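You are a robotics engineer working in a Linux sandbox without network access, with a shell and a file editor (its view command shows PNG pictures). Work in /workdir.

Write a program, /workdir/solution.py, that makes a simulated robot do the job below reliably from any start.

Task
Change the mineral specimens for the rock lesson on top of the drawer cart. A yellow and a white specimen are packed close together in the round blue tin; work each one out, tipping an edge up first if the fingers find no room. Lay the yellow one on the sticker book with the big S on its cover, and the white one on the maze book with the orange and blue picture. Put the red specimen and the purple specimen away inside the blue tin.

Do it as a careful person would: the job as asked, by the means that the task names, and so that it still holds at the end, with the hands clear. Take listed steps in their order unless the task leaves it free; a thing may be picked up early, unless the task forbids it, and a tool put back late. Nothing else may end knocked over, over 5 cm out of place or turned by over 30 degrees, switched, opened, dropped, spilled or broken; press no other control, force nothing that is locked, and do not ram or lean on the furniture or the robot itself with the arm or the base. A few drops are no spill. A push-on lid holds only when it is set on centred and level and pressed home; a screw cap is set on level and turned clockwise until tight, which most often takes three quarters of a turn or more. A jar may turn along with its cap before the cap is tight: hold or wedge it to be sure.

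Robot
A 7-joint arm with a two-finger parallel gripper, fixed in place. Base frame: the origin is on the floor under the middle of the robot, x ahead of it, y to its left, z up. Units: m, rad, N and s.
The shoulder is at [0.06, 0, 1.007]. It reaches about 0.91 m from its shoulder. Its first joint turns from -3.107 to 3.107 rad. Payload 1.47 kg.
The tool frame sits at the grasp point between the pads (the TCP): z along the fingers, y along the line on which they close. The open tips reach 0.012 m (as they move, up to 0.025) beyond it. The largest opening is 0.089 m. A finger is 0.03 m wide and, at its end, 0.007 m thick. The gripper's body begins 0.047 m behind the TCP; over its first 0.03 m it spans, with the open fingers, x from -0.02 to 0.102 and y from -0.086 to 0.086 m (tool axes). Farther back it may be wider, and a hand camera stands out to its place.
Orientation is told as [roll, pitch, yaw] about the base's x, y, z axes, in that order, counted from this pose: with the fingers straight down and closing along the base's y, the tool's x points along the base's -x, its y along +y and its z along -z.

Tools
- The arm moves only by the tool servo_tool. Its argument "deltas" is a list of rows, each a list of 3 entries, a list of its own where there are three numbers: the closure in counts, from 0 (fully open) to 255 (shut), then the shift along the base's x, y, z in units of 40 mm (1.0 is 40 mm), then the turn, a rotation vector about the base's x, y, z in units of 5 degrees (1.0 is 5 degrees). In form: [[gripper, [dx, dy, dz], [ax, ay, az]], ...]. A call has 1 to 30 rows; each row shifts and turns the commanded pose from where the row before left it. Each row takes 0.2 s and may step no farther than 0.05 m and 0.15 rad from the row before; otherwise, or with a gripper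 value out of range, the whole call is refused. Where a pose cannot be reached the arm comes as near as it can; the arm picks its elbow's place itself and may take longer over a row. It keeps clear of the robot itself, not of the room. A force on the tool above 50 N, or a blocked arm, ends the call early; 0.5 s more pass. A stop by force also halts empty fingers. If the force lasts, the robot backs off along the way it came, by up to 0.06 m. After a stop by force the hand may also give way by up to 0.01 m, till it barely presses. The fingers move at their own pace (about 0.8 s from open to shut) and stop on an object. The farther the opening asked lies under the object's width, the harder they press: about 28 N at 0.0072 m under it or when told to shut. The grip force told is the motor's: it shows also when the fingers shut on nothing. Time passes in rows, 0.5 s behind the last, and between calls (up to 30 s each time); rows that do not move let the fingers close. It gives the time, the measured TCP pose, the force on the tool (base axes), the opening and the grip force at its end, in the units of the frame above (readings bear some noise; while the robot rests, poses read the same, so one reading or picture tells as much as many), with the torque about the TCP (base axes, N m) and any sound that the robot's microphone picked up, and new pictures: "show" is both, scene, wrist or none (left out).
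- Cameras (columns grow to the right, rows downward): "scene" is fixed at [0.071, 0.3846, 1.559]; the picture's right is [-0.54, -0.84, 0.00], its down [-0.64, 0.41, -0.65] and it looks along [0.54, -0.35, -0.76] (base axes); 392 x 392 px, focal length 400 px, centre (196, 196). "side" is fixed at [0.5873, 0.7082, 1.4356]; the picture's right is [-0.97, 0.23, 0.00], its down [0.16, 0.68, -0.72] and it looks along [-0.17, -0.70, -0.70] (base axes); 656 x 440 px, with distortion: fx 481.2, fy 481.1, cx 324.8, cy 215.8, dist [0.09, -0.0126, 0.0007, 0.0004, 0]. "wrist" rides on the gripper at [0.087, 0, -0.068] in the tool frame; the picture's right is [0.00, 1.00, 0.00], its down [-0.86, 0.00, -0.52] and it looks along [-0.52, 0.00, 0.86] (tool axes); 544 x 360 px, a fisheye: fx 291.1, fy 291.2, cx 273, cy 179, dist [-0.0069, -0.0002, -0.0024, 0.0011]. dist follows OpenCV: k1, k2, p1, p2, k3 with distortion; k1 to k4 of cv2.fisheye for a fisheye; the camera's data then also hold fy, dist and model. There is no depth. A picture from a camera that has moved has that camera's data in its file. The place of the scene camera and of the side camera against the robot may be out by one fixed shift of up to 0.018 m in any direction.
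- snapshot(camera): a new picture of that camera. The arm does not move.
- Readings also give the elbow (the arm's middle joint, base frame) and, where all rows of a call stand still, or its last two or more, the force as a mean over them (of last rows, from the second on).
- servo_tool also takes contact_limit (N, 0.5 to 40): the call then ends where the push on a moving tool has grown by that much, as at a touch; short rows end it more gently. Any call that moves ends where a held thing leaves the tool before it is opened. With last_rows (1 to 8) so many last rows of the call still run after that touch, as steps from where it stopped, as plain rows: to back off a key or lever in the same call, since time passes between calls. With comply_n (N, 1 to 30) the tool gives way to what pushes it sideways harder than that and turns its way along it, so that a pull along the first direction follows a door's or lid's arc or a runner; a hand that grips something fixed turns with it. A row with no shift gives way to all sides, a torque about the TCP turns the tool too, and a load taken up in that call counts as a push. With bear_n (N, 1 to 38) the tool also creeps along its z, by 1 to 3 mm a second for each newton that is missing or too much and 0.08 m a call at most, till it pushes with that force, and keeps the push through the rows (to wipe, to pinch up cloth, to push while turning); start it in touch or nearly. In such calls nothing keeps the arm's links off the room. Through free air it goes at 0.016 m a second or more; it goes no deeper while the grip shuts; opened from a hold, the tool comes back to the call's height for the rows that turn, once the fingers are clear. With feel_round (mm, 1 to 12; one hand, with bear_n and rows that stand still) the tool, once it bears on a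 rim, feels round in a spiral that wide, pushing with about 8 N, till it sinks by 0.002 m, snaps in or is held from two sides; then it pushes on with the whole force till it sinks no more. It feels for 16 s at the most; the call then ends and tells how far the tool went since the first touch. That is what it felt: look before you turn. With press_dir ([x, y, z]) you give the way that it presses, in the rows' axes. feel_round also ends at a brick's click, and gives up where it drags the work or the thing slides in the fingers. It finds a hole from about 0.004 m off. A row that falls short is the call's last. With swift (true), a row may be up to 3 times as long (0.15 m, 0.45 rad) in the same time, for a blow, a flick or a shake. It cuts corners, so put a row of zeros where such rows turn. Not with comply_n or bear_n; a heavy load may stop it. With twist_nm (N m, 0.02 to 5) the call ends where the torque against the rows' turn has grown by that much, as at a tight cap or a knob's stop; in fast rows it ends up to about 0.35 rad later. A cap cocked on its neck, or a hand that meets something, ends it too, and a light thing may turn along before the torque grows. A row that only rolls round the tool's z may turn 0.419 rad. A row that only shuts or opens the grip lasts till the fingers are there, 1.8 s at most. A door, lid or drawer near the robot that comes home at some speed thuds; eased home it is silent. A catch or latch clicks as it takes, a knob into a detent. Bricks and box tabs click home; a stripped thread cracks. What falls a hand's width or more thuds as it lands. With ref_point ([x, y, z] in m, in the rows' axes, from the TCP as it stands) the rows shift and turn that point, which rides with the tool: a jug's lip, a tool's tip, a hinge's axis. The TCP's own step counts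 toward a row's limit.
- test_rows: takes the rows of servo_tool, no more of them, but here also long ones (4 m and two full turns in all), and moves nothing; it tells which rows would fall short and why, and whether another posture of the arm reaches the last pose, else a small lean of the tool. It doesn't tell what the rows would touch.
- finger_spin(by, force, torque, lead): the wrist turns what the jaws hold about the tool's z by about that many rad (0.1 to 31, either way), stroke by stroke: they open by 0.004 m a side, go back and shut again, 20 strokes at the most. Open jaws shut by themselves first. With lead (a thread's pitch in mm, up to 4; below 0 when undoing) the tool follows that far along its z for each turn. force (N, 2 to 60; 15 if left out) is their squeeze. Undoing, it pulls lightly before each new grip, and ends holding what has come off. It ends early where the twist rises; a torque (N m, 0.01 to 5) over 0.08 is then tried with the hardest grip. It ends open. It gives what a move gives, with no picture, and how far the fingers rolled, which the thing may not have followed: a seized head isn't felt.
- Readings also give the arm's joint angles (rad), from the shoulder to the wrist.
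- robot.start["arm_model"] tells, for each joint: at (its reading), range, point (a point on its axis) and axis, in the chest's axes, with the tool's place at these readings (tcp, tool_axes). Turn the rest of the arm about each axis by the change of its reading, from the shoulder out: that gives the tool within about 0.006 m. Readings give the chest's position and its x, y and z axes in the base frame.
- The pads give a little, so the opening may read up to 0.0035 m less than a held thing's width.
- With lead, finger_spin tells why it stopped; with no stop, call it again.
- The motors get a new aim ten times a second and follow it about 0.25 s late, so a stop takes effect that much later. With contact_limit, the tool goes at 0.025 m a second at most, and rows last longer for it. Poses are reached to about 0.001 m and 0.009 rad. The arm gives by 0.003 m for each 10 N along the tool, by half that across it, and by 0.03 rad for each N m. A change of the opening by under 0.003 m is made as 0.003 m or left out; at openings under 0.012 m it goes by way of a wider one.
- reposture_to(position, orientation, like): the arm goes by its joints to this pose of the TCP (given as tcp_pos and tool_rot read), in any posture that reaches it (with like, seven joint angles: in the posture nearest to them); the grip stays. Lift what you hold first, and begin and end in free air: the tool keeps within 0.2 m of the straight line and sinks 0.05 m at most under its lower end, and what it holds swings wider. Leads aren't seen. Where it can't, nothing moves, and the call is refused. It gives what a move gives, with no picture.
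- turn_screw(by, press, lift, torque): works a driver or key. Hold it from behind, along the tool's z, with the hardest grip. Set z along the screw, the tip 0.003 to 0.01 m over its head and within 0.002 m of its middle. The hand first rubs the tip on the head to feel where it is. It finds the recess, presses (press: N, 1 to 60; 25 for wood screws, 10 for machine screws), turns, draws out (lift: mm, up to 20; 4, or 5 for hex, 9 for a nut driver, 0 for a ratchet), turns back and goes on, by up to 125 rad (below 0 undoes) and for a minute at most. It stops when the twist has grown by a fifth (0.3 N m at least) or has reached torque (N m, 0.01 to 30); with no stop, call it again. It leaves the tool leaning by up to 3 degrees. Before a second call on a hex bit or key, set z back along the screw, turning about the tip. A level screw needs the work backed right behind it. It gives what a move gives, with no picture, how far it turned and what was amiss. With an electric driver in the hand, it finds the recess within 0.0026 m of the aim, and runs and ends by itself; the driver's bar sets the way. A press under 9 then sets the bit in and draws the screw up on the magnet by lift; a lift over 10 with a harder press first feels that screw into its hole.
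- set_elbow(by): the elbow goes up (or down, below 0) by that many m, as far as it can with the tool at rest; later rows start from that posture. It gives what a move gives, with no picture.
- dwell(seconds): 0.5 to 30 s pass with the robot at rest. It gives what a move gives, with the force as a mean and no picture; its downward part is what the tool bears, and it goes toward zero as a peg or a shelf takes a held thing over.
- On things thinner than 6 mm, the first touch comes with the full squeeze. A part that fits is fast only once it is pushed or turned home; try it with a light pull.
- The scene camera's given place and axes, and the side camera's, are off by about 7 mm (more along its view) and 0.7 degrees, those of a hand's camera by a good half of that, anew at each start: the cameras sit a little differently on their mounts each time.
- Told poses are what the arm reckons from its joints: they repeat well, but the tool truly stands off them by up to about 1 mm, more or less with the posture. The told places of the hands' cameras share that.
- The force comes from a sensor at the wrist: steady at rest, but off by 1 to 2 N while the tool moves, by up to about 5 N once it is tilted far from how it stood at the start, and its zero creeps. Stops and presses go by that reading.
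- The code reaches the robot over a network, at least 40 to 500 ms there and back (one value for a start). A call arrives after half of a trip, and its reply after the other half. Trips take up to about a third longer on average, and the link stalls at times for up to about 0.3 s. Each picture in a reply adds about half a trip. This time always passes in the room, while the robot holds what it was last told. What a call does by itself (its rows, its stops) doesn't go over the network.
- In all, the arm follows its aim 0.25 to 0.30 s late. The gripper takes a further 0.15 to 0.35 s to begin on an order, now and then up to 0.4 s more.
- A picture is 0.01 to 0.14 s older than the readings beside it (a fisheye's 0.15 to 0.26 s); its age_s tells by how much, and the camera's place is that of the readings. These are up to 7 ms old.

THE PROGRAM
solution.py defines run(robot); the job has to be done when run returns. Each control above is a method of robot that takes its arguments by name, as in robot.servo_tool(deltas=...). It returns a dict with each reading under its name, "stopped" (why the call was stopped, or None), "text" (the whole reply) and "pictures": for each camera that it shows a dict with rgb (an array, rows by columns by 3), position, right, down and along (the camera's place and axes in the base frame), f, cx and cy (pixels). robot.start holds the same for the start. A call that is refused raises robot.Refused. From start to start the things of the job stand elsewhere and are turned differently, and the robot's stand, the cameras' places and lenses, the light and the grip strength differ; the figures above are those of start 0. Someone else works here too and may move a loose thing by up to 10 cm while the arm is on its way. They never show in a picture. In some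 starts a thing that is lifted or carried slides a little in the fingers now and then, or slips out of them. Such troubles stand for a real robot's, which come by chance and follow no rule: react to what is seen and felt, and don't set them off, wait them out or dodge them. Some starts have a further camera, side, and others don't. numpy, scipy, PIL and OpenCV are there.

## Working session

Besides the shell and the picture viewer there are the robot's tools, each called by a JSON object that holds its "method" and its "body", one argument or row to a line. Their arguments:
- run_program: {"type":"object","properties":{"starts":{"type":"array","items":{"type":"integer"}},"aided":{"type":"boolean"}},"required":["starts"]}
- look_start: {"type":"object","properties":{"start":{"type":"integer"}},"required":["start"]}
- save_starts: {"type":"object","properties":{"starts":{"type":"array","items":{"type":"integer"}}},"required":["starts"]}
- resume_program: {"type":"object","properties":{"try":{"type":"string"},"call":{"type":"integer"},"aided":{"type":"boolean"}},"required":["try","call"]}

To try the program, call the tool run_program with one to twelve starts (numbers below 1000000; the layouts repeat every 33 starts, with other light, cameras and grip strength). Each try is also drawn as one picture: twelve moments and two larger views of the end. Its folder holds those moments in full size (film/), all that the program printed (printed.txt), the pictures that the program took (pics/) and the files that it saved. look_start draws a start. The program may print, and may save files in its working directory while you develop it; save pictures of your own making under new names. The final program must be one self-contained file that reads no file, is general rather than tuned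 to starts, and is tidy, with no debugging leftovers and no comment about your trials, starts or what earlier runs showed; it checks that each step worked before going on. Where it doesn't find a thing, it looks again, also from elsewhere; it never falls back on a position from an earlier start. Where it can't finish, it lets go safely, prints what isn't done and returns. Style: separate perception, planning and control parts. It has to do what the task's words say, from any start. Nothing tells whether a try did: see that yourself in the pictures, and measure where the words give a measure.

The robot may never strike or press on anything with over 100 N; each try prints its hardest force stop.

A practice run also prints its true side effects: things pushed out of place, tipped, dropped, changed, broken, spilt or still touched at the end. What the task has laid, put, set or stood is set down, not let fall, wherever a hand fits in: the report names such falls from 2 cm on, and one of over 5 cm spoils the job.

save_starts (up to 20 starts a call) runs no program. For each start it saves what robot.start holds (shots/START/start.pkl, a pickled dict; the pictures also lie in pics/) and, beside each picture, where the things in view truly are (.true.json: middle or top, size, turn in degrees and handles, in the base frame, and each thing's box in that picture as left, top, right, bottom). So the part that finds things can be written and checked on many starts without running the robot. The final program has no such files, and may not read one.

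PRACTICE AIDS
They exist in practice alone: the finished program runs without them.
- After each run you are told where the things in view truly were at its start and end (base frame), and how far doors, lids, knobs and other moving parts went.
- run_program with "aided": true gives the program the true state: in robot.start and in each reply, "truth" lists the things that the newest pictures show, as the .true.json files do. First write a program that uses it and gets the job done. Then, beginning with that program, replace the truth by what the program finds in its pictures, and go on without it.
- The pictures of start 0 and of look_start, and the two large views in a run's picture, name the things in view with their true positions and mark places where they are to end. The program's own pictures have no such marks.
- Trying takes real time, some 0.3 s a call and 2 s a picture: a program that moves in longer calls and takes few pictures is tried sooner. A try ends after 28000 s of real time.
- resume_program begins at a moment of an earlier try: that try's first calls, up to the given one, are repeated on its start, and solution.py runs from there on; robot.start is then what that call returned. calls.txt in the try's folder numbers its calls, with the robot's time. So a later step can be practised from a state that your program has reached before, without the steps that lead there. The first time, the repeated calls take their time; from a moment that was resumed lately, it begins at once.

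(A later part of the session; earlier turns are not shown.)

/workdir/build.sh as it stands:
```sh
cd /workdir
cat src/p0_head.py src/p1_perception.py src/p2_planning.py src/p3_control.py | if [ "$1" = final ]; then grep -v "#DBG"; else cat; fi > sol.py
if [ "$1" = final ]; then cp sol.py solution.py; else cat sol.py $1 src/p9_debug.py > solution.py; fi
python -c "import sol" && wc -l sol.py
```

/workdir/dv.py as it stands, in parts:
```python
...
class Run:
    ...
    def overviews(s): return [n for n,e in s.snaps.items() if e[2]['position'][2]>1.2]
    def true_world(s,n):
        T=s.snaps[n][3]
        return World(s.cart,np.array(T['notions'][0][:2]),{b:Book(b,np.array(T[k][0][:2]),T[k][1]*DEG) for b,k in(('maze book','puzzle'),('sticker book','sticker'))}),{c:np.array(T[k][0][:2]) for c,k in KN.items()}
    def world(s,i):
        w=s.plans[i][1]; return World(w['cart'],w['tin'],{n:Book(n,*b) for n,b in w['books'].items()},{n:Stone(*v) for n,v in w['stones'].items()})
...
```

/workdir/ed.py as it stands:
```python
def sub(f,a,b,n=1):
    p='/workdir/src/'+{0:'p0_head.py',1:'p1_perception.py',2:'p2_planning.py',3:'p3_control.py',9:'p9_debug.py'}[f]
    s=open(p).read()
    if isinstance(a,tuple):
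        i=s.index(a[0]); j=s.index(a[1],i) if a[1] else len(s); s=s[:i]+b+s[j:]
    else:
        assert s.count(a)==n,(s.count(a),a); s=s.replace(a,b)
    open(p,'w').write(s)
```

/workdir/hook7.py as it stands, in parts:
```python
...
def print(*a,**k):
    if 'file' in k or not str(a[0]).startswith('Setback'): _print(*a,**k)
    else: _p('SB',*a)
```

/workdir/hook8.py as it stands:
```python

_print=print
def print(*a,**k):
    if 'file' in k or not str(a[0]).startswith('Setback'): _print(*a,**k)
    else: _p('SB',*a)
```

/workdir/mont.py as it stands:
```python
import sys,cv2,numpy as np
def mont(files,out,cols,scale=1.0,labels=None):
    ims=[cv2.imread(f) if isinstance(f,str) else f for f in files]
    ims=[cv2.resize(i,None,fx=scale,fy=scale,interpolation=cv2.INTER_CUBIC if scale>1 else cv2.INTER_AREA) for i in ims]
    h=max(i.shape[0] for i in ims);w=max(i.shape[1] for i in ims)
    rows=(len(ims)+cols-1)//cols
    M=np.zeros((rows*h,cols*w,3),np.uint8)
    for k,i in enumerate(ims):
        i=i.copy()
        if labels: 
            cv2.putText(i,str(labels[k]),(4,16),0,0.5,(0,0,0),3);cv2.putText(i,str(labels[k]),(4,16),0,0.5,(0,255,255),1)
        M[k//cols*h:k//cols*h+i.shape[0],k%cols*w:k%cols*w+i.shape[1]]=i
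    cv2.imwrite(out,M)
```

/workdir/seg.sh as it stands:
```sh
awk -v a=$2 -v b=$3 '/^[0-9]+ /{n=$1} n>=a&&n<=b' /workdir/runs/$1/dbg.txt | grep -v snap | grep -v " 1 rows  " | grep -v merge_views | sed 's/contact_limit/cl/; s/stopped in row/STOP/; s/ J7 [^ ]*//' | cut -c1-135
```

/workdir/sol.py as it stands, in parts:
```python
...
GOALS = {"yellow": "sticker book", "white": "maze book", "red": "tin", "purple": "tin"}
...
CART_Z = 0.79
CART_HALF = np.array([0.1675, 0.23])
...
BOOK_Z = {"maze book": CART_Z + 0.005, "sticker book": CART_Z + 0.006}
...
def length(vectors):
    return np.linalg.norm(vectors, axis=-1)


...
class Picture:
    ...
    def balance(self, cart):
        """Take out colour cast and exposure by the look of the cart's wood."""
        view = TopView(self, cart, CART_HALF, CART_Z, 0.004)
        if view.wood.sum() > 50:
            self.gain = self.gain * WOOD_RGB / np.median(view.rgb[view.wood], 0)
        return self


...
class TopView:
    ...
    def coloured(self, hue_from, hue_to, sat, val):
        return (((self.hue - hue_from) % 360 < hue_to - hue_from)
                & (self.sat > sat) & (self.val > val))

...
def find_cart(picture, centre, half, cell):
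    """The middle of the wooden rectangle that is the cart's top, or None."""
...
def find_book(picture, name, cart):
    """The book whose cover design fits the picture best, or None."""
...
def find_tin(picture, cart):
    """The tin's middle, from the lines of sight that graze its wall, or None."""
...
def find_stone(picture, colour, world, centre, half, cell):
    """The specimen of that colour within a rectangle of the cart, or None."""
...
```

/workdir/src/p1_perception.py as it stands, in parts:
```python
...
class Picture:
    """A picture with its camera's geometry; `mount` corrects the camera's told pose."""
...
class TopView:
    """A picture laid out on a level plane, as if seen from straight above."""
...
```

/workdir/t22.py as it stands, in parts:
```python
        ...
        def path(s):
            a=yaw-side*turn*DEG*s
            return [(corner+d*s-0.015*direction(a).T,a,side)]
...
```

View /workdir/m.png

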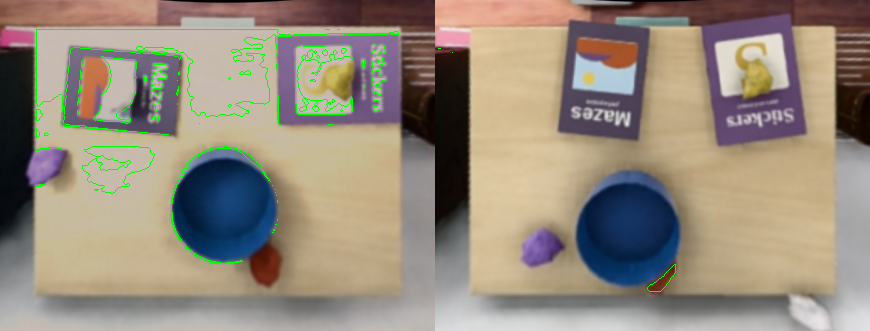

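```bash
cd /workdir && cat > t42.py <<'E'
from dv import *
import os
from multiprocessing import Pool
def one(d):
    r=Run(d[5:]); o=[]
    for n,e in r.snaps.items():
        dd=dict(e[2]); dd['rgb']=cv2.imdecode(dd['rgb'],1); p=Picture(dd,r.mount); v=TopView(p,r.cart,CART_HALF,CART_Z,0.004); seen=v.val>0
        o.append((n,(v.rgb[...,1][seen]>0.98).mean(),dd['position'][2]))
    return d[5:],o
if __name__=='__main__':
    D=[d for d in sorted(glob.glob('runs/03[3-9]_*')+glob.glob('runs/04*')) if os.path.exists(d+'/log.pkl')]
    with Pool(2) as p: R=p.map(one,D)
    A=np.array([x for r in R for x in r[1]]); print(len(A),np.percentile(A[:,1],[50,90,99,99.9]).round(3))
    for d,o in R:
        b=['%d:%.2f(z%.2f)'%x for x in o if x[1]>0.12]
        if b: print(d,len(b),*b[:6])
E
OMP_NUM_THREADS=1 python t42.py; sh seg.sh 033_start80 252 258 | cut -c1-80
```

```text
2827 [0.    0.009 0.364 0.502]
033_start80 95 3:0.28(z1.27) 6:0.34(z1.25) 9:0.23(z1.05) 12:0.45(z0.98) 15:0.34(z0.98) 18:0.54(z1.05)
038_start103 13 4:0.18(z1.25) 7:0.22(z1.05) 19:0.44(z1.25) 22:0.28(z0.98) 25:0.16(z0.98) 58:0.27(z0.98)
040_start116 4 4:0.14(z1.25) 22:0.20(z0.98) 46:0.15(z1.25) 182:0.24(z1.25)
040_start117 25 28:0.29(z0.98) 46:0.32(z1.25) 108:0.23(z0.98) 131:0.23(z0.98) 134:0.32(z0.98) 189:0.15(z0.98)
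252 t 522.9 10 rows  [0.6627, 0.1834, 0.8693] [  0  -6 -10] g 150 0.037 0.1 [0.4
      truth jasper [0.695, 0.174, 0.801] -19.0 0
253 t 524.2 2 rows  [0.6629, 0.1835, 0.869] [  0  -6 -10] g 150 0.037 0.1 [0.1, 
SB Setback: the red specimen slipped out of the fingers.
254 t 525.4 2 rows  [0.6629, 0.1838, 0.8846] [  0  -6 -10] g 150 0.037 0.1 [0.0,
255 t 528.4 10 rows  [0.4952, 0.1157, 1.1803] [0 0 0] g 0 0.0888 0.1 [-0.3, -0.3
258 t 534.6 13 rows  [0.5133, -0.0581, 0.8893] [  0  17 -90] g 0 0.0888 0.1 [0.8
```

```bash
cd /workdir && cat > e16.py <<'E'
from ed import sub
sub(0,'''    stones: dict = field(default_factory=dict)
''','''    stones: dict = field(default_factory=dict)
    mistakes: list = field(default_factory=list)  # colours and places that a close look did not confirm
''')
sub(1,'''        self.rgb = np.float32(seen * picture.gain)
''','''        self.rgb, self.washed_out = np.float32(seen * picture.gain), seen[..., 1] > 0.98
''')
sub(1,'''    return np.select([in_tin, alike], [tinned, strict], loose), alike & ~in_tin''','''    return np.select([in_tin, alike], [tinned, strict], loose), (alike | view.washed_out) & ~in_tin''')
sub(1,'''        return shape * (1 - 0.55 * alike[core].mean()) * (1.5 if stayed else 1)
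''','''        mistakes = sum(name == colour and length(middle - xy) < 0.03 for name, xy in world.mistakes)
        return shape * (1 - 0.55 * alike[core].mean()) * (1.5 if stayed else 1) * 0.6 ** mistakes
''')
sub(3,'''            del self.world.stones[colour]
''','''            self.world.mistakes.append((colour, self.world.stones.pop(colour).centre))
''')
E
python e16.py && sh build.sh hook8.py && awk 'length>110' sol.py; cat > t43.py <<'E'
from dv import *
import os,sys
from multiprocessing import Pool
def one(d):
    r=Run(d[5:]); o=[]
    ov=r.overviews()
    for n in (ov[1],ov[2],ov[-1]):
      w,T=r.true_world(n); dd=dict(r.snaps[n][2]); raw=cv2.imdecode(dd['rgb'],1); dd['rgb']=raw
      v=TopView(Picture(dd,r.mount),r.cart,CART_HALF,CART_Z,0.004); b=np.median(v.rgb[...,2][v.coloured(24,65,0.03,0.3)])
      for tb in (0.3,0.85,0.92):
        dd['rgb']=np.uint8(np.clip(raw*(tb/b),0,255)); p=Picture(dd,r.mount).balance(r.cart); e=''
        c=find_cart(p,w.cart,CART_HALF+0.08,0.002); e+='' if c is not None and length(c-w.cart)<0.006 else 'C-' if c is None else 'C%.0f'%(1e3*length(c-w.cart))
        t=find_tin(p,w.cart); e+='' if t is not None and length(t-w.tin)<0.006 else 'T'
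        for bn in BOOK_Z:
            k=find_book(p,bn,w.cart); e+='' if k and length(k.centre-w.books[bn].centre)<0.008 else bn[0].upper()+('!' if k else '-')
        for c in GOALS:
            s=find_stone(p,c,w,w.cart,CART_HALF+0.03,0.0015); e+='' if s and length(s.centre-T[c])<0.02 else c[0]+('!' if s else '-')
        if e: o.append('%d@%.2f:%s'%(n,tb,e))
    return '%s b%.2f'%(d[14:],b),o
if __name__=='__main__':
    D=[d for d in sorted(glob.glob('runs/03[38]_*')+glob.glob('runs/04*')) if os.path.exists(d+'/log.pkl')]
    with Pool(2) as p: R=p.map(one,D)
    [print(r[0],*r[1]) for r in R]
E
OMP_NUM_THREADS=1 python t43.py
```

```text
1350 sol.py
80 b0.72 6@0.30:T 6@0.85:T 6@0.92:Tp- 21@0.30:T 21@0.85:T 21@0.92:Tp- 373@0.30:T 373@0.85:T 373@0.92:T
100 b0.49 284@0.85:w! 284@0.92:w!
101 b0.65 46@0.30:T 46@0.92:T 186@0.85:T 186@0.92:T
102 b0.43 20@0.85:C-M-S-r-p- 20@0.92:C-TM-S-p- 43@0.85:C-M-S-r!p- 43@0.92:C-M-S-r!p- 286@0.85:C-M-S-w!p- 286@0.92:C-M-S-w!p-
103 b0.73 46@0.30:T 46@0.85:T 46@0.92:T 184@0.30:T 184@0.85:Tw! 184@0.92:Tw!
104 b0.64 20@0.85:T 47@0.30:T 47@0.85:T 47@0.92:T 187@0.85:Tw! 187@0.92:Tw!
105 b0.50
79 b0.48 19@0.85:T 19@0.92:T 42@0.85:T 42@0.92:T 209@0.85:T 209@0.92:T
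82 b0.50 20@0.92:C8 47@0.92:C9 217@0.85:w! 217@0.92:w!
83 b0.51 20@0.85:C6M-S-p- 20@0.92:C8M-p- 47@0.30:T 47@0.85:TM-S-p- 47@0.92:C8TM-p- 246@0.30:T 246@0.85:C8TM-S-w! 246@0.92:C8TM-w!
84 b0.46 19@0.92:Tp- 46@0.85:y- 46@0.92:p- 182@0.85:y-w! 182@0.92:w!
85 b0.52 47@0.85:T 47@0.92:T 206@0.85:Tw! 206@0.92:Tw!
99 b0.58 19@0.85:T 19@0.92:T 48@0.85:T 214@0.85:Tw! 214@0.92:Tw!
111 b0.48 20@0.85:C-T 20@0.92:C-TM-S- 49@0.30:T 49@0.85:C-T 49@0.92:C-TM-S- 191@0.30:T 191@0.85:C8Tw! 191@0.92:C-TM-S-w!
112 b0.58 46@0.92:C- 213@0.85:w! 213@0.92:C6w!
115 b0.61 47@0.85:T 47@0.92:T 185@0.30:T 185@0.85:Ty-w! 185@0.92:Tw!
116 b0.72 19@0.85:T 19@0.92:C6p- 46@0.30:T 46@0.85:T 46@0.92:C7Tp- 182@0.30:T 182@0.85:Tw! 182@0.92:Tw!
117 b0.71 19@0.30:T 19@0.85:T 19@0.92:p- 46@0.30:T 46@0.85:T 46@0.92:Tp- 381@0.30:T 381@0.85:Tw! 381@0.92:Tw!
118 b0.62 47@0.85:T 185@0.30:T 185@0.85:TM- 185@0.92:Tw!
139 b0.57 20@0.85:p- 20@0.92:p- 47@0.85:Tp- 47@0.92:Tp- 240@0.85:Tw! 240@0.92:Tw!
140 b0.51 19@0.85:T 19@0.92:C-T 46@0.85:T 46@0.92:C-T 182@0.85:Tw! 182@0.92:Tw!
141 b0.48 20@0.85:C8 20@0.92:C- 47@0.85:C6 47@0.92:C- 185@0.85:C6w! 185@0.92:C-w!
142 b0.59 19@0.85:T 19@0.92:T 48@0.85:T 48@0.92:T 214@0.85:Tw! 214@0.92:Tw!
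143 b0.56 692@0.85:w! 692@0.92:w!
146 b0.42 20@0.85:M-S- 20@0.92:C-M-S-p- 47@0.85:TM-S-y- 47@0.92:C-TM-S-y-p- 182@0.85:M-S-y-w! 182@0.92:C-M-S-y-w!
```

```bash
cd /workdir && ls && cat build.sh && wc -l src/*.py && cat src/p0_head.py src/p1_perception.py
```

```text
a.txt
b.txt
build.sh
cal_test.py
col.py
col2.py
dv.py
e1.py
e10.py
e11.py
e12.py
e13.py
e14.py
e15.py
e16.py
e2.py
e3.py
e4.py
e5.py
e6.py
e7.py
e8.py
e9.py
ed.py
geo.py
h.py
hook0.py
hook1.py
hook2.py
hook3.py
hook4.py
hook5.py
hook6.py
hook7.py
hook8.py
lib0.py
m.png
mont.py
nud.py
pairs.pkl
pairs_out.pkl
pics
rep.py
rep2.py
rep3.py
rep4.py
rep5.py
runs
seg.sh
shapes.pkl
short.py
shots
sim2.py
sim3.py
sol.py
sol_old.py
solution.py
src
src_011
src_023
src_028
src_032
src_037
src_040
start0
summ.py
t1.py
t10.py
t11.py
t12.py
t13.py
t14.py
t15.py
t16.py
t17.py
t18.py
t19.py
t2.py
t20.py
t21.py
t22.py
t23.py
t24.py
t25.py
t26.py
t27.py
t28.py
t29.py
t3.py
t30.py
t31.py
t32.py
t33.py
t34.py
t35.py
t36.py
t37.py
t38.py
t39.py
t4.py
t40.py
t41.py
t42.py
t43.py
t5.py
t6.py
t7.py
t8.py
t9.py
t_perc.py
v
cd /workdir
cat src/p0_head.py src/p1_perception.py src/p2_planning.py src/p3_control.py | if [ "$1" = final ]; then grep -v "#DBG"; else cat; fi > sol.py
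if [ "$1" = final ]; then cp sol.py solution.py; else cat sol.py $1 src/p9_debug.py > solution.py; fi
python -c "import sol" && wc -l sol.py
  138 src/p0_head.py
  336 src/p1_perception.py
  435 src/p2_planning.py
  441 src/p3_control.py
   49 src/p9_debug.py
 1399 total
"""Change the mineral specimens on the drawer cart.

The yellow and the white specimen go from the blue tin onto their books, then the
red and the purple one go into the tin. The file has three parts: perception
(pictures to places), planning (places to hand poses) and control (moves, checks
and the job itself). Lengths are in metres, angles in radians, all in the base frame.
"""
from contextlib import suppress
from dataclasses import dataclass, field, replace
from itertools import product

import cv2
import numpy as np
from scipy.ndimage import median_filter
from scipy.optimize import least_squares
from scipy.spatial.transform import Rotation

DEG = np.pi / 180
BEARINGS = np.arange(0, 360, 4) * DEG

# The job: where each specimen belongs, in the order of the work.
GOALS = {"yellow": "sticker book", "white": "maze book", "red": "tin", "purple": "tin"}

# Sizes of the furniture and the things.
CART_Z = 0.79
CART_HALF = np.array([0.1675, 0.23])
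WALL_GAP = 0.024                    # from the cart's back edge to the wall
FRAME_DEPTH, FRAME_Z = 0.050, 1.09  # the picture frame that stands out from the wall
TIN_OUTER, TIN_INNER = 0.060, 0.056
TIN_FLOOR_Z, TIN_RIM_Z = CART_Z + 0.004, CART_Z + 0.040
BOOK_HALF = {"maze book": (0.050, 0.070), "sticker book": (0.055, 0.075)}
BOOK_Z = {"maze book": CART_Z + 0.005, "sticker book": CART_Z + 0.006}
STONE_WAIST = 0.012                 # a specimen is widest about this far over its foot

# Printed fields of the covers: half width, lower and upper end (the title is up).
PANEL = (0.041, -0.052, 0.015)
SKY = (0.0375, -0.020, 0.015)
HILLS = (0.0375, -0.048, -0.025)
TITLE = (0.045, 0.023, 0.058)


class Setback(Exception):
    """A step did not work out; the job looks again and makes a new plan."""


def direction(angle):
    return np.array([np.cos(angle), np.sin(angle)])


def axes(angle):
    """Rows: the x and the y axis of a frame that is turned by the angle."""
    return np.array([direction(angle), direction(angle + 90 * DEG)])


def length(vectors):
    return np.linalg.norm(vectors, axis=-1)


def unit(vectors):
    return vectors / (length(vectors)[..., None] + 1e-12)


@dataclass
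class Book:
    name: str
    centre: np.ndarray
    angle: float

    def local(self, xy):
        return (xy - self.centre) @ axes(self.angle).T

    def distance(self, xy):
        """How far points lie outside the cover (below zero: on it)."""
        return (abs(self.local(xy)) - BOOK_HALF[self.name]).max(-1)

    def in_field(self, xy, printed, margin=0.0):
        half, low, high = printed
        uv = self.local(xy) - (0, (low + high) / 2)
        return (abs(uv) - (half, (high - low) / 2)).max(-1) < margin


@dataclass
class Stone:
    outline: np.ndarray         # convex and anticlockwise
    z: float                    # mean height of the outline
    heights: np.ndarray = None  # of the outermost point on each of BEARINGS
    measured: bool = False      # from close by, and not touched since

    @property
    def centre(self):
        moments = cv2.moments((self.outline * 1000).astype(np.float32))
        return np.array([moments["m10"], moments["m01"]]) / moments["m00"] / 1000

    def distance(self, xy):
        """How far points lie outside the outline, at least (below zero: inside)."""
        edges = np.roll(self.outline, -1, 0) - self.outline
        normals = edges[:, ::-1] * (1, -1) / length(edges)[:, None]
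        return (xy @ normals.T - (self.outline * normals).sum(1)).max(-1)

    def flank_height(self, bearing):
        """How low the outermost point lies on about this bearing."""
        return self.heights[np.cos(BEARINGS - bearing) > np.cos(7 * DEG)].min()

    def border(self, count=72):
        """Evenly spaced points of the outline."""
        ring = np.vstack([self.outline, self.outline[:1]])
        way = np.r_[0, np.cumsum(length(np.diff(ring, axis=0)))]
        at = np.linspace(0, way[-1], count, endpoint=False)
        return np.stack([np.interp(at, way, ring[:, k]) for k in (0, 1)], 1)


@dataclass
class World:
    """Where things were last seen."""
    cart: np.ndarray
    tin: np.ndarray = None
    books: dict = field(default_factory=dict)
    stones: dict = field(default_factory=dict)
    mistakes: list = field(default_factory=list)  # colours and places that a close look did not confirm

    @property
    def wall(self):
        return self.cart[0] + CART_HALF[0] + WALL_GAP

    def off_cart(self, xy):
        return (abs(xy - self.cart) - CART_HALF).max(-1)

    def in_tin(self, xy):
        return length(xy - self.tin) < TIN_INNER

    def tinned(self):
        return [stone for stone in self.stones.values() if self.in_tin(stone.centre)]

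    def without(self, colour):
        return replace(self, stones={name: stone for name, stone in self.stones.items() if name != colour})

    def others(self, colour):
        return self.without(colour).stones.values()


# ---------------------------------------------------------------------------
# Perception
# ---------------------------------------------------------------------------

WOOD_RGB = np.array([0.77, 0.685, 0.54])  # the cart's top serves as the colour standard
STONE_AREA = 0.0013


class Picture:
    """A picture with its camera's geometry; `mount` corrects the camera's told pose."""

    def __init__(self, data, mount=np.zeros(6)):
        self.data = data
        self.rgb = cv2.GaussianBlur(np.asarray(data["rgb"], np.float32) / 255, (0, 0), 0.7)
        told = np.array([data["right"], data["down"], data["along"]], float)
        self.position = np.array(data["position"], float) + mount[:3] @ told
        self.axes = Rotation.from_rotvec(mount[3:]).as_matrix() @ told
        self.gain = np.ones(3)

    def rays(self, xy, z):
        """Points of a level plane in the camera's axes."""
        points = np.concatenate([xy, np.full_like(xy[..., :1], z)], -1)
        return (points - self.position) @ self.axes.T

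    def pixels(self, xy, z):
        x, y, depth = np.moveaxis(self.rays(xy, z), -1, 0)
        lens, k = self.data, self.data.get("dist")
        if lens.get("model") == "fisheye":
            radius = np.hypot(x, y) + 1e-12
            angle = np.arctan2(radius, depth)
            scale = angle * np.polyval([*k[::-1], 1], angle ** 2) / radius
            x, y = x * scale, y * scale
        else:
            x, y = x / np.maximum(depth, 1e-3), y / np.maximum(depth, 1e-3)
            if k is not None:
                r2 = np.minimum(x * x + y * y, 2)
                scale = np.polyval([k[4], k[1], k[0], 1], r2)
                x, y = (x * scale + 2 * k[2] * x * y + k[3] * (r2 + 2 * x * x),
                        y * scale + 2 * k[3] * x * y + k[2] * (r2 + 2 * y * y))
        return (np.float32(x * lens["f"] + lens["cx"]),
                np.float32(y * lens.get("fy", lens["f"]) + lens["cy"]))

    def slide(self, xy, z, new_z):
        """Move points along their lines of sight to another height."""
        eye = self.position
        return eye[:2] + (xy - eye[:2]) * (new_z - eye[2]) / (z - eye[2])

    def balance(self, cart):
        """Take out colour cast and exposure by the look of the cart's wood."""
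        view = TopView(self, cart, CART_HALF, CART_Z, 0.004)
        if view.wood.sum() > 50:
            self.gain = self.gain * WOOD_RGB / np.median(view.rgb[view.wood], 0)
        return self


def grid(centre, half, cell):
    counts = np.round(np.broadcast_to(half, 2) / cell)
    lines = [c + np.arange(-n, n + 1) * cell for c, n in zip(centre, counts)]
    return np.stack(np.meshgrid(*lines, indexing="ij"), -1)


class TopView:
    """A picture laid out on a level plane, as if seen from straight above."""

    def __init__(self, picture, centre, half, z, cell):
        self.picture, self.z, self.cell = picture, z, cell
        self.xy = grid(centre, half, cell)
        seen = cv2.remap(picture.rgb, *picture.pixels(self.xy, z), cv2.INTER_LINEAR)
        self.rgb, self.washed_out = np.float32(seen * picture.gain), seen[..., 1] > 0.98
        self.hue, self.sat, self.val = cv2.split(cv2.cvtColor(self.rgb, cv2.COLOR_RGB2HSV))

    def coloured(self, hue_from, hue_to, sat, val):
        return (((self.hue - hue_from) % 360 < hue_to - hue_from)
                & (self.sat > sat) & (self.val > val))

    def excess(self, first, second):
        """How much one colour channel exceeds another, whatever the brightness."""
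        first, second = (self.rgb[..., "rgb".index(name)] for name in (first, second))
        return (first - second) / (self.val + 1e-3)

    @property
    def wood(self):
        return self.coloured(24, 65, 0.15, 0.35) & (self.sat < 0.5)

    def at(self, z):
        return self.picture.slide(self.xy, self.z, z)

    def morph(self, mask, operation, radius):
        reach = max(1, round(radius / self.cell))
        disc = np.uint8(length(grid((0, 0), reach, 1)) <= reach + 0.3)
        return cv2.morphologyEx(np.uint8(mask), operation, disc) > 0

    def share(self, mask, stencil):
        """For each cell, the share of the stencil round it that lies on the mask."""
        weights = np.float32(stencil) / stencil.sum()
        return cv2.filter2D(np.float32(mask), -1, weights, borderType=cv2.BORDER_CONSTANT)

    def peak(self, score):
        return score.max(), self.xy[np.unravel_index(score.argmax(), score.shape)]

    def contour(self, mask):
        found, _ = cv2.findContours(np.uint8(mask), cv2.RETR_EXTERNAL, cv2.CHAIN_APPROX_NONE)
        columns, rows = np.vstack(found)[:, 0].T
        return self.xy[rows, columns]


def patches(mask):
    count, labels = cv2.connectedComponents(np.uint8(mask))
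    return [labels == k for k in range(1, count)]


def convex_outline(points):
    hull = cv2.convexHull(np.float32(points * 1000))
    return cv2.approxPolyDP(hull, 0.2, True)[:, 0].astype(float) / 1000


def find_cart(picture, centre, half, cell):
    """The middle of the wooden rectangle that is the cart's top, or None."""
    view = TopView(picture, centre, half, CART_Z, cell)
    strip = 10 * cell
    stencil = grid((0, 0), CART_HALF + strip, cell)
    wood, edges = view.wood, []
    for axis in (0, 1):
        beside = abs(stencil[..., 1 - axis]) < CART_HALF[1 - axis]
        for side in (-1, 1):
            beyond = side * stencil[..., axis] - CART_HALF[axis]
            edges.append(view.share(wood, beside & (beyond < 0) & (beyond > -strip))
                         - view.share(wood, beside & (beyond > 0)))
    best, middle = view.peak(np.prod(np.maximum(edges, 0.01), 0) ** 0.25)
    return middle if best > 0.2 else None


def find_book(picture, name, cart):
    """The book whose cover design fits the picture best, or None."""
    view = TopView(picture, cart, CART_HALF + 0.05, BOOK_Z[name], 0.0025)
    cover = view.coloured(225, 325, 0.1, 0.15) & (view.val < 0.68)
    pale = (view.sat < 0.32) & (view.val > 0.55) & (view.excess("r", "b") < 0.19)
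    orange = view.coloured(5, 30, 0.55, 0.4)
    stencil = grid((0, 0), 0.095, view.cell)

    def fit(angle):
        book = Book(name, np.zeros(2), angle)
        panel = book.in_field(stencil, PANEL)
        score = view.share(cover, (book.distance(stencil) < 0) & ~panel)
        if name == "maze book":
            score = (2 * score + view.share(pale, book.in_field(stencil, SKY))
                     + 2 * view.share(orange, book.in_field(stencil, HILLS))) / 5
        else:
            lettered = pale | view.coloured(38, 60, 0.38, 0.4)
            score = (2 * score + view.share(lettered, panel)) / 3 - view.share(orange, panel)
        return (*view.peak(score), angle)

    angle = max(map(fit, np.arange(0, 360, 10) * DEG), key=lambda found: found[0])[2]
    score, centre, angle = max(map(fit, angle + np.arange(-8, 9) * DEG), key=lambda found: found[0])
    return Book(name, centre, angle) if score > 0.6 else None


def find_tin(picture, cart):
    """The tin's middle, from the lines of sight that graze its wall, or None."""
    def blue(view):
        return view.morph(view.coloured(195, 232, 0.42, 0.08), cv2.MORPH_OPEN, 0.001)

    wide = TopView(picture, cart, CART_HALF + 0.02, TIN_RIM_Z, 0.003)
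    disc = length(grid((0, 0), TIN_OUTER, wide.cell)) < TIN_OUTER
    filled, centre = wide.peak(wide.share(blue(wide), disc))
    if filled < 0.25:
        return None
    view = TopView(picture, centre, 0.11, TIN_RIM_Z, 0.0007)
    top = view.contour(max(patches(blue(view)), key=np.sum))
    run = picture.slide(top, TIN_RIM_Z, CART_Z) - top

    def miss(middle):
        along = np.clip(((middle - top) * run).sum(1) / (length(run) ** 2 + 1e-12), 0, 1)
        return length(top + run * along[:, None] - middle) - TIN_OUTER

    centre = max(grid(centre, 0.03, 0.003).reshape(-1, 2), key=lambda c: (abs(miss(c)) < 0.003).sum())
    centre = least_squares(miss, centre, loss="cauchy", f_scale=0.001, x_scale=0.001).x
    grazing = (abs(miss(centre)) < 0.0025).sum() * view.cell
    return centre if grazing > 2 * TIN_OUTER else None


def stone_mask(view, colour, world):
    """Cells of the specimen's colour, and cells where the background looks much like it."""
    sticker, maze = world.books["sticker book"], world.books["maze book"]
    page = view.at(BOOK_Z["sticker book"])
    in_tin = world.in_tin(view.at(TIN_RIM_Z))
    beside_cart = world.off_cart(view.at(CART_Z)) > -0.004
    if colour == "yellow":
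        alike = sticker.in_field(page, PANEL)
        loose = view.coloured(38, 75, 0.35, 0.12) & (view.excess("g", "b") > 0.31)
        strict = loose & (view.val > 0.22)
        tinned = view.coloured(30, 110, 0.35, 0.08)
    elif colour == "white":
        titles = sticker.in_field(page, TITLE, 0.003) | maze.in_field(page, TITLE, 0.003)
        alike = sticker.in_field(page, PANEL, 0.005) | titles
        loose = (view.sat < 0.15) & (view.val > 0.42) & (view.excess("g", "r") < 0.055) & ~beside_cart
        strict = loose & np.where(titles, view.val > 0.64, view.excess("g", "b") < 0.035)
        tinned = (view.sat < 0.45) & (view.excess("r", "b") < 0.14) & (view.val > 0.16)
        tinned &= ~view.coloured(245, 300, 0.2, 0)
    elif colour == "red":
        alike = maze.in_field(page, HILLS, 0.012)
        loose = view.coloured(-20, 25, 0.5, 0.12)
        strict = view.coloured(-10, 17, 0.68, 0.25)
        tinned = view.coloured(-60, 25, 0.45, 0.05) | view.coloured(255, 300, 0.5, 0) & (view.val < 0.15)
    else:
        on_sticker = sticker.distance(page) < 0.004
        alike = on_sticker | (maze.distance(page) < 0.004)
        loose = tinned = view.coloured(243, 300, 0.22, 0.15)
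        strict = loose & (view.excess("b", "g") * view.val > np.where(on_sticker, 0.21, 0.15))
    alike |= beside_cart
    return np.select([in_tin, alike], [tinned, strict], loose), (alike | view.washed_out) & ~in_tin


def find_stone(picture, colour, world, centre, half, cell):
    """The specimen of that colour within a rectangle of the cart, or None."""
    view = TopView(picture, centre, half, TIN_FLOOR_Z + STONE_WAIST, cell)
    mask, alike = stone_mask(view, colour, world)
    solid = view.morph(mask & (world.off_cart(view.xy) < 0.015), cv2.MORPH_OPEN, 0.006)
    cores = [core for core in patches(solid)
             if core.sum() * cell ** 2 > 0.25 * STONE_AREA and world.off_cart(view.xy[core].mean(0)) < 0]
    last = world.stones.get(colour)

    def likelihood(core):
        size = core.sum() * cell ** 2 / STONE_AREA
        middle = view.xy[core].mean(0)
        thickness = 2 * cell * cv2.distanceTransform(np.uint8(core), cv2.DIST_L2, 5).max()
        extent = 2 * length(view.xy[core] - middle).max()
        shape = min(1, size, 1.5 / size) * min(1, thickness / 0.028) * min(1, 0.065 / extent) ** 2
        stayed = last is not None and length(middle - last.centre) < 0.02
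        mistakes = sum(name == colour and length(middle - xy) < 0.03 for name, xy in world.mistakes)
        return shape * (1 - 0.55 * alike[core].mean()) * (1.5 if stayed else 1) * 0.6 ** mistakes

    core = max(cores, key=likelihood, default=None)
    if core is None or likelihood(core) < 0.15:
        return None
    near = np.where(alike, view.morph(core, cv2.MORPH_DILATE, 0.003),
                    view.morph(core, cv2.MORPH_DILATE, 0.009))
    whole = max(patches(view.morph(mask & near, cv2.MORPH_OPEN, 0.001)), key=np.sum)
    return Stone(convex_outline(view.contour(whole)), view.z)


def merge_views(pictures, stones):
    """One true outline from the same specimen in three pictures. How far its outermost
    points shift from picture to picture tells how high they lie."""
    z, around = stones[0].z, direction(BEARINGS).T
    eyes = np.array([picture.position for picture in pictures])[:, None]
    points = np.array([stone.outline[(stone.outline @ around.T).argmax(0)] for stone in stones])
    drift = (eyes[..., :2] - points) / (eyes[..., 2:] - z)
    reach, rate = (((values - values.mean(0)) * around).sum(-1) for values in (points, drift))
    rise = median_filter(-(reach * rate).sum(0) / (rate ** 2 + 1e-6).sum(0), 5, mode="wrap")
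    heights = np.clip(z + rise, CART_Z, CART_Z + 0.06)
    corners = (points + drift * (heights - z)[:, None]).mean(0)
    return Stone(convex_outline(corners), heights.mean(), heights, measured=True)


def still_there(picture, colour, world):
    """Whether the specimen shows where it was last seen. Parts that the tin's wall hides,
    or that stand against the room beyond the cart, are not judged."""
    stone = world.stones[colour]
    view = TopView(picture, stone.centre, 0.04, stone.z + 0.004, 0.001)
    body = stone.distance(view.xy) < -0.005
    hidden = world.in_tin(view.at(TIN_RIM_Z)) != world.in_tin(stone.centre)
    judged = body & ~hidden & (world.off_cart(view.at(CART_Z)) < -0.004)
    shown, _ = stone_mask(view, colour, world)
    return judged.sum() < 0.3 * body.sum() or shown[judged].mean() > 0.15


def goal_in_place(picture, goal, world):
    """Whether the tin or a book still hides the wood where it was last seen."""
    if goal == "tin":
        view = TopView(picture, world.tin, TIN_OUTER, TIN_RIM_Z, 0.001)
        covered = length(view.xy - world.tin) < TIN_OUTER
    else:
        book = world.books[goal]
        view = TopView(picture, book.centre, 0.1, BOOK_Z[goal], 0.001)
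        covered = (book.distance(view.xy) < -0.004) & ~book.in_field(view.xy, PANEL)
    bare = view.morph(view.wood & (view.hue < 43) & covered, cv2.MORPH_OPEN, 0.002)
    return bare.sum() < 0.05 * covered.sum()


def track_print(pictures, book, reach):
    """Corners of a cover's print, each as a list of (picture number, line of sight)."""
    z, patch = BOOK_Z[book.name], 11
    views = [TopView(picture, book.centre, 0.13, z, 0.0007) for picture in pictures]
    greys = [cv2.GaussianBlur(view.rgb.mean(-1), (0, 0), 0.7) for view in views]
    inside = np.uint8(book.distance(views[0].xy) < -0.008)
    corners = cv2.goodFeaturesToTrack(greys[0], 25, 0.03, 10, mask=inside, blockSize=9)

    def summit(before, at, after):
        return (before - after) / (2 * (before - 2 * at + after) - 1e-9)

    for column, row in [] if corners is None else corners[:, 0].astype(int):
        def window(grey, half):
            return grey[row - half:row + half + 1, column - half:column + half + 1]

        track = []
        for number, (view, grey) in enumerate(zip(views, greys)):
            match = cv2.matchTemplate(window(grey, patch + reach), window(greys[0], patch),
                                      cv2.TM_CCOEFF_NORMED)
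            _, best, _, (j, i) = cv2.minMaxLoc(match)
            if best > 0.85 and 0 < i < 2 * reach and 0 < j < 2 * reach:
                shift = np.array([i + summit(*match[i - 1:i + 2, j]), j + summit(*match[i, j - 1:j + 2])])
                point = view.xy[row, column] + (shift - reach) * view.cell
                track.append((number, view.picture.rays(point, z)))
        if len(track) > 1:
            yield track


def fit_mount(shots, books):
    """How the hand camera truly sits: the correction that makes all views of the covers agree."""
    mount = np.zeros(6)
    for reach in (30, 12, 5):
        pictures = [Picture(shot, mount) for shot in shots]
        tracks = [(BOOK_Z[book.name], track) for book in books
                  for track in track_print(pictures, book, reach)]
        if len(tracks) < 8:
            return None
        sightings = [(k, z, *sight) for k, (z, track) in enumerate(tracks) for sight in track]
        corner, height, number, ray = map(np.array, zip(*sightings))
        told = [Picture(shot) for shot in shots]
        told_axes = np.array([picture.axes for picture in told])[number]
        told_eye = np.array([picture.position for picture in told])[number]

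        def scatter(trial):
            eye = told_eye + trial[:3] @ told_axes
            sight = np.einsum("ni,nij->nj", ray @ Rotation.from_rotvec(trial[3:]).as_matrix(), told_axes)
            hits = (eye + sight * ((height - eye[:, 2]) / sight[:, 2])[:, None])[:, :2]
            means = np.stack([np.bincount(corner, hit) / np.bincount(corner) for hit in hits.T], 1)
            return (hits - means[corner]).ravel()

        mount = least_squares(lambda m: np.r_[scatter(m) / 0.0005, m[:3] / 0.005, m[3:] / 0.01],
                              mount, loss="soft_l1", x_scale=0.001).x
    well_seen = (np.bincount(number) >= 6).sum() >= len(shots) - 1
    return mount if well_seen and np.median(abs(scatter(mount))) < 0.0004 else None
```

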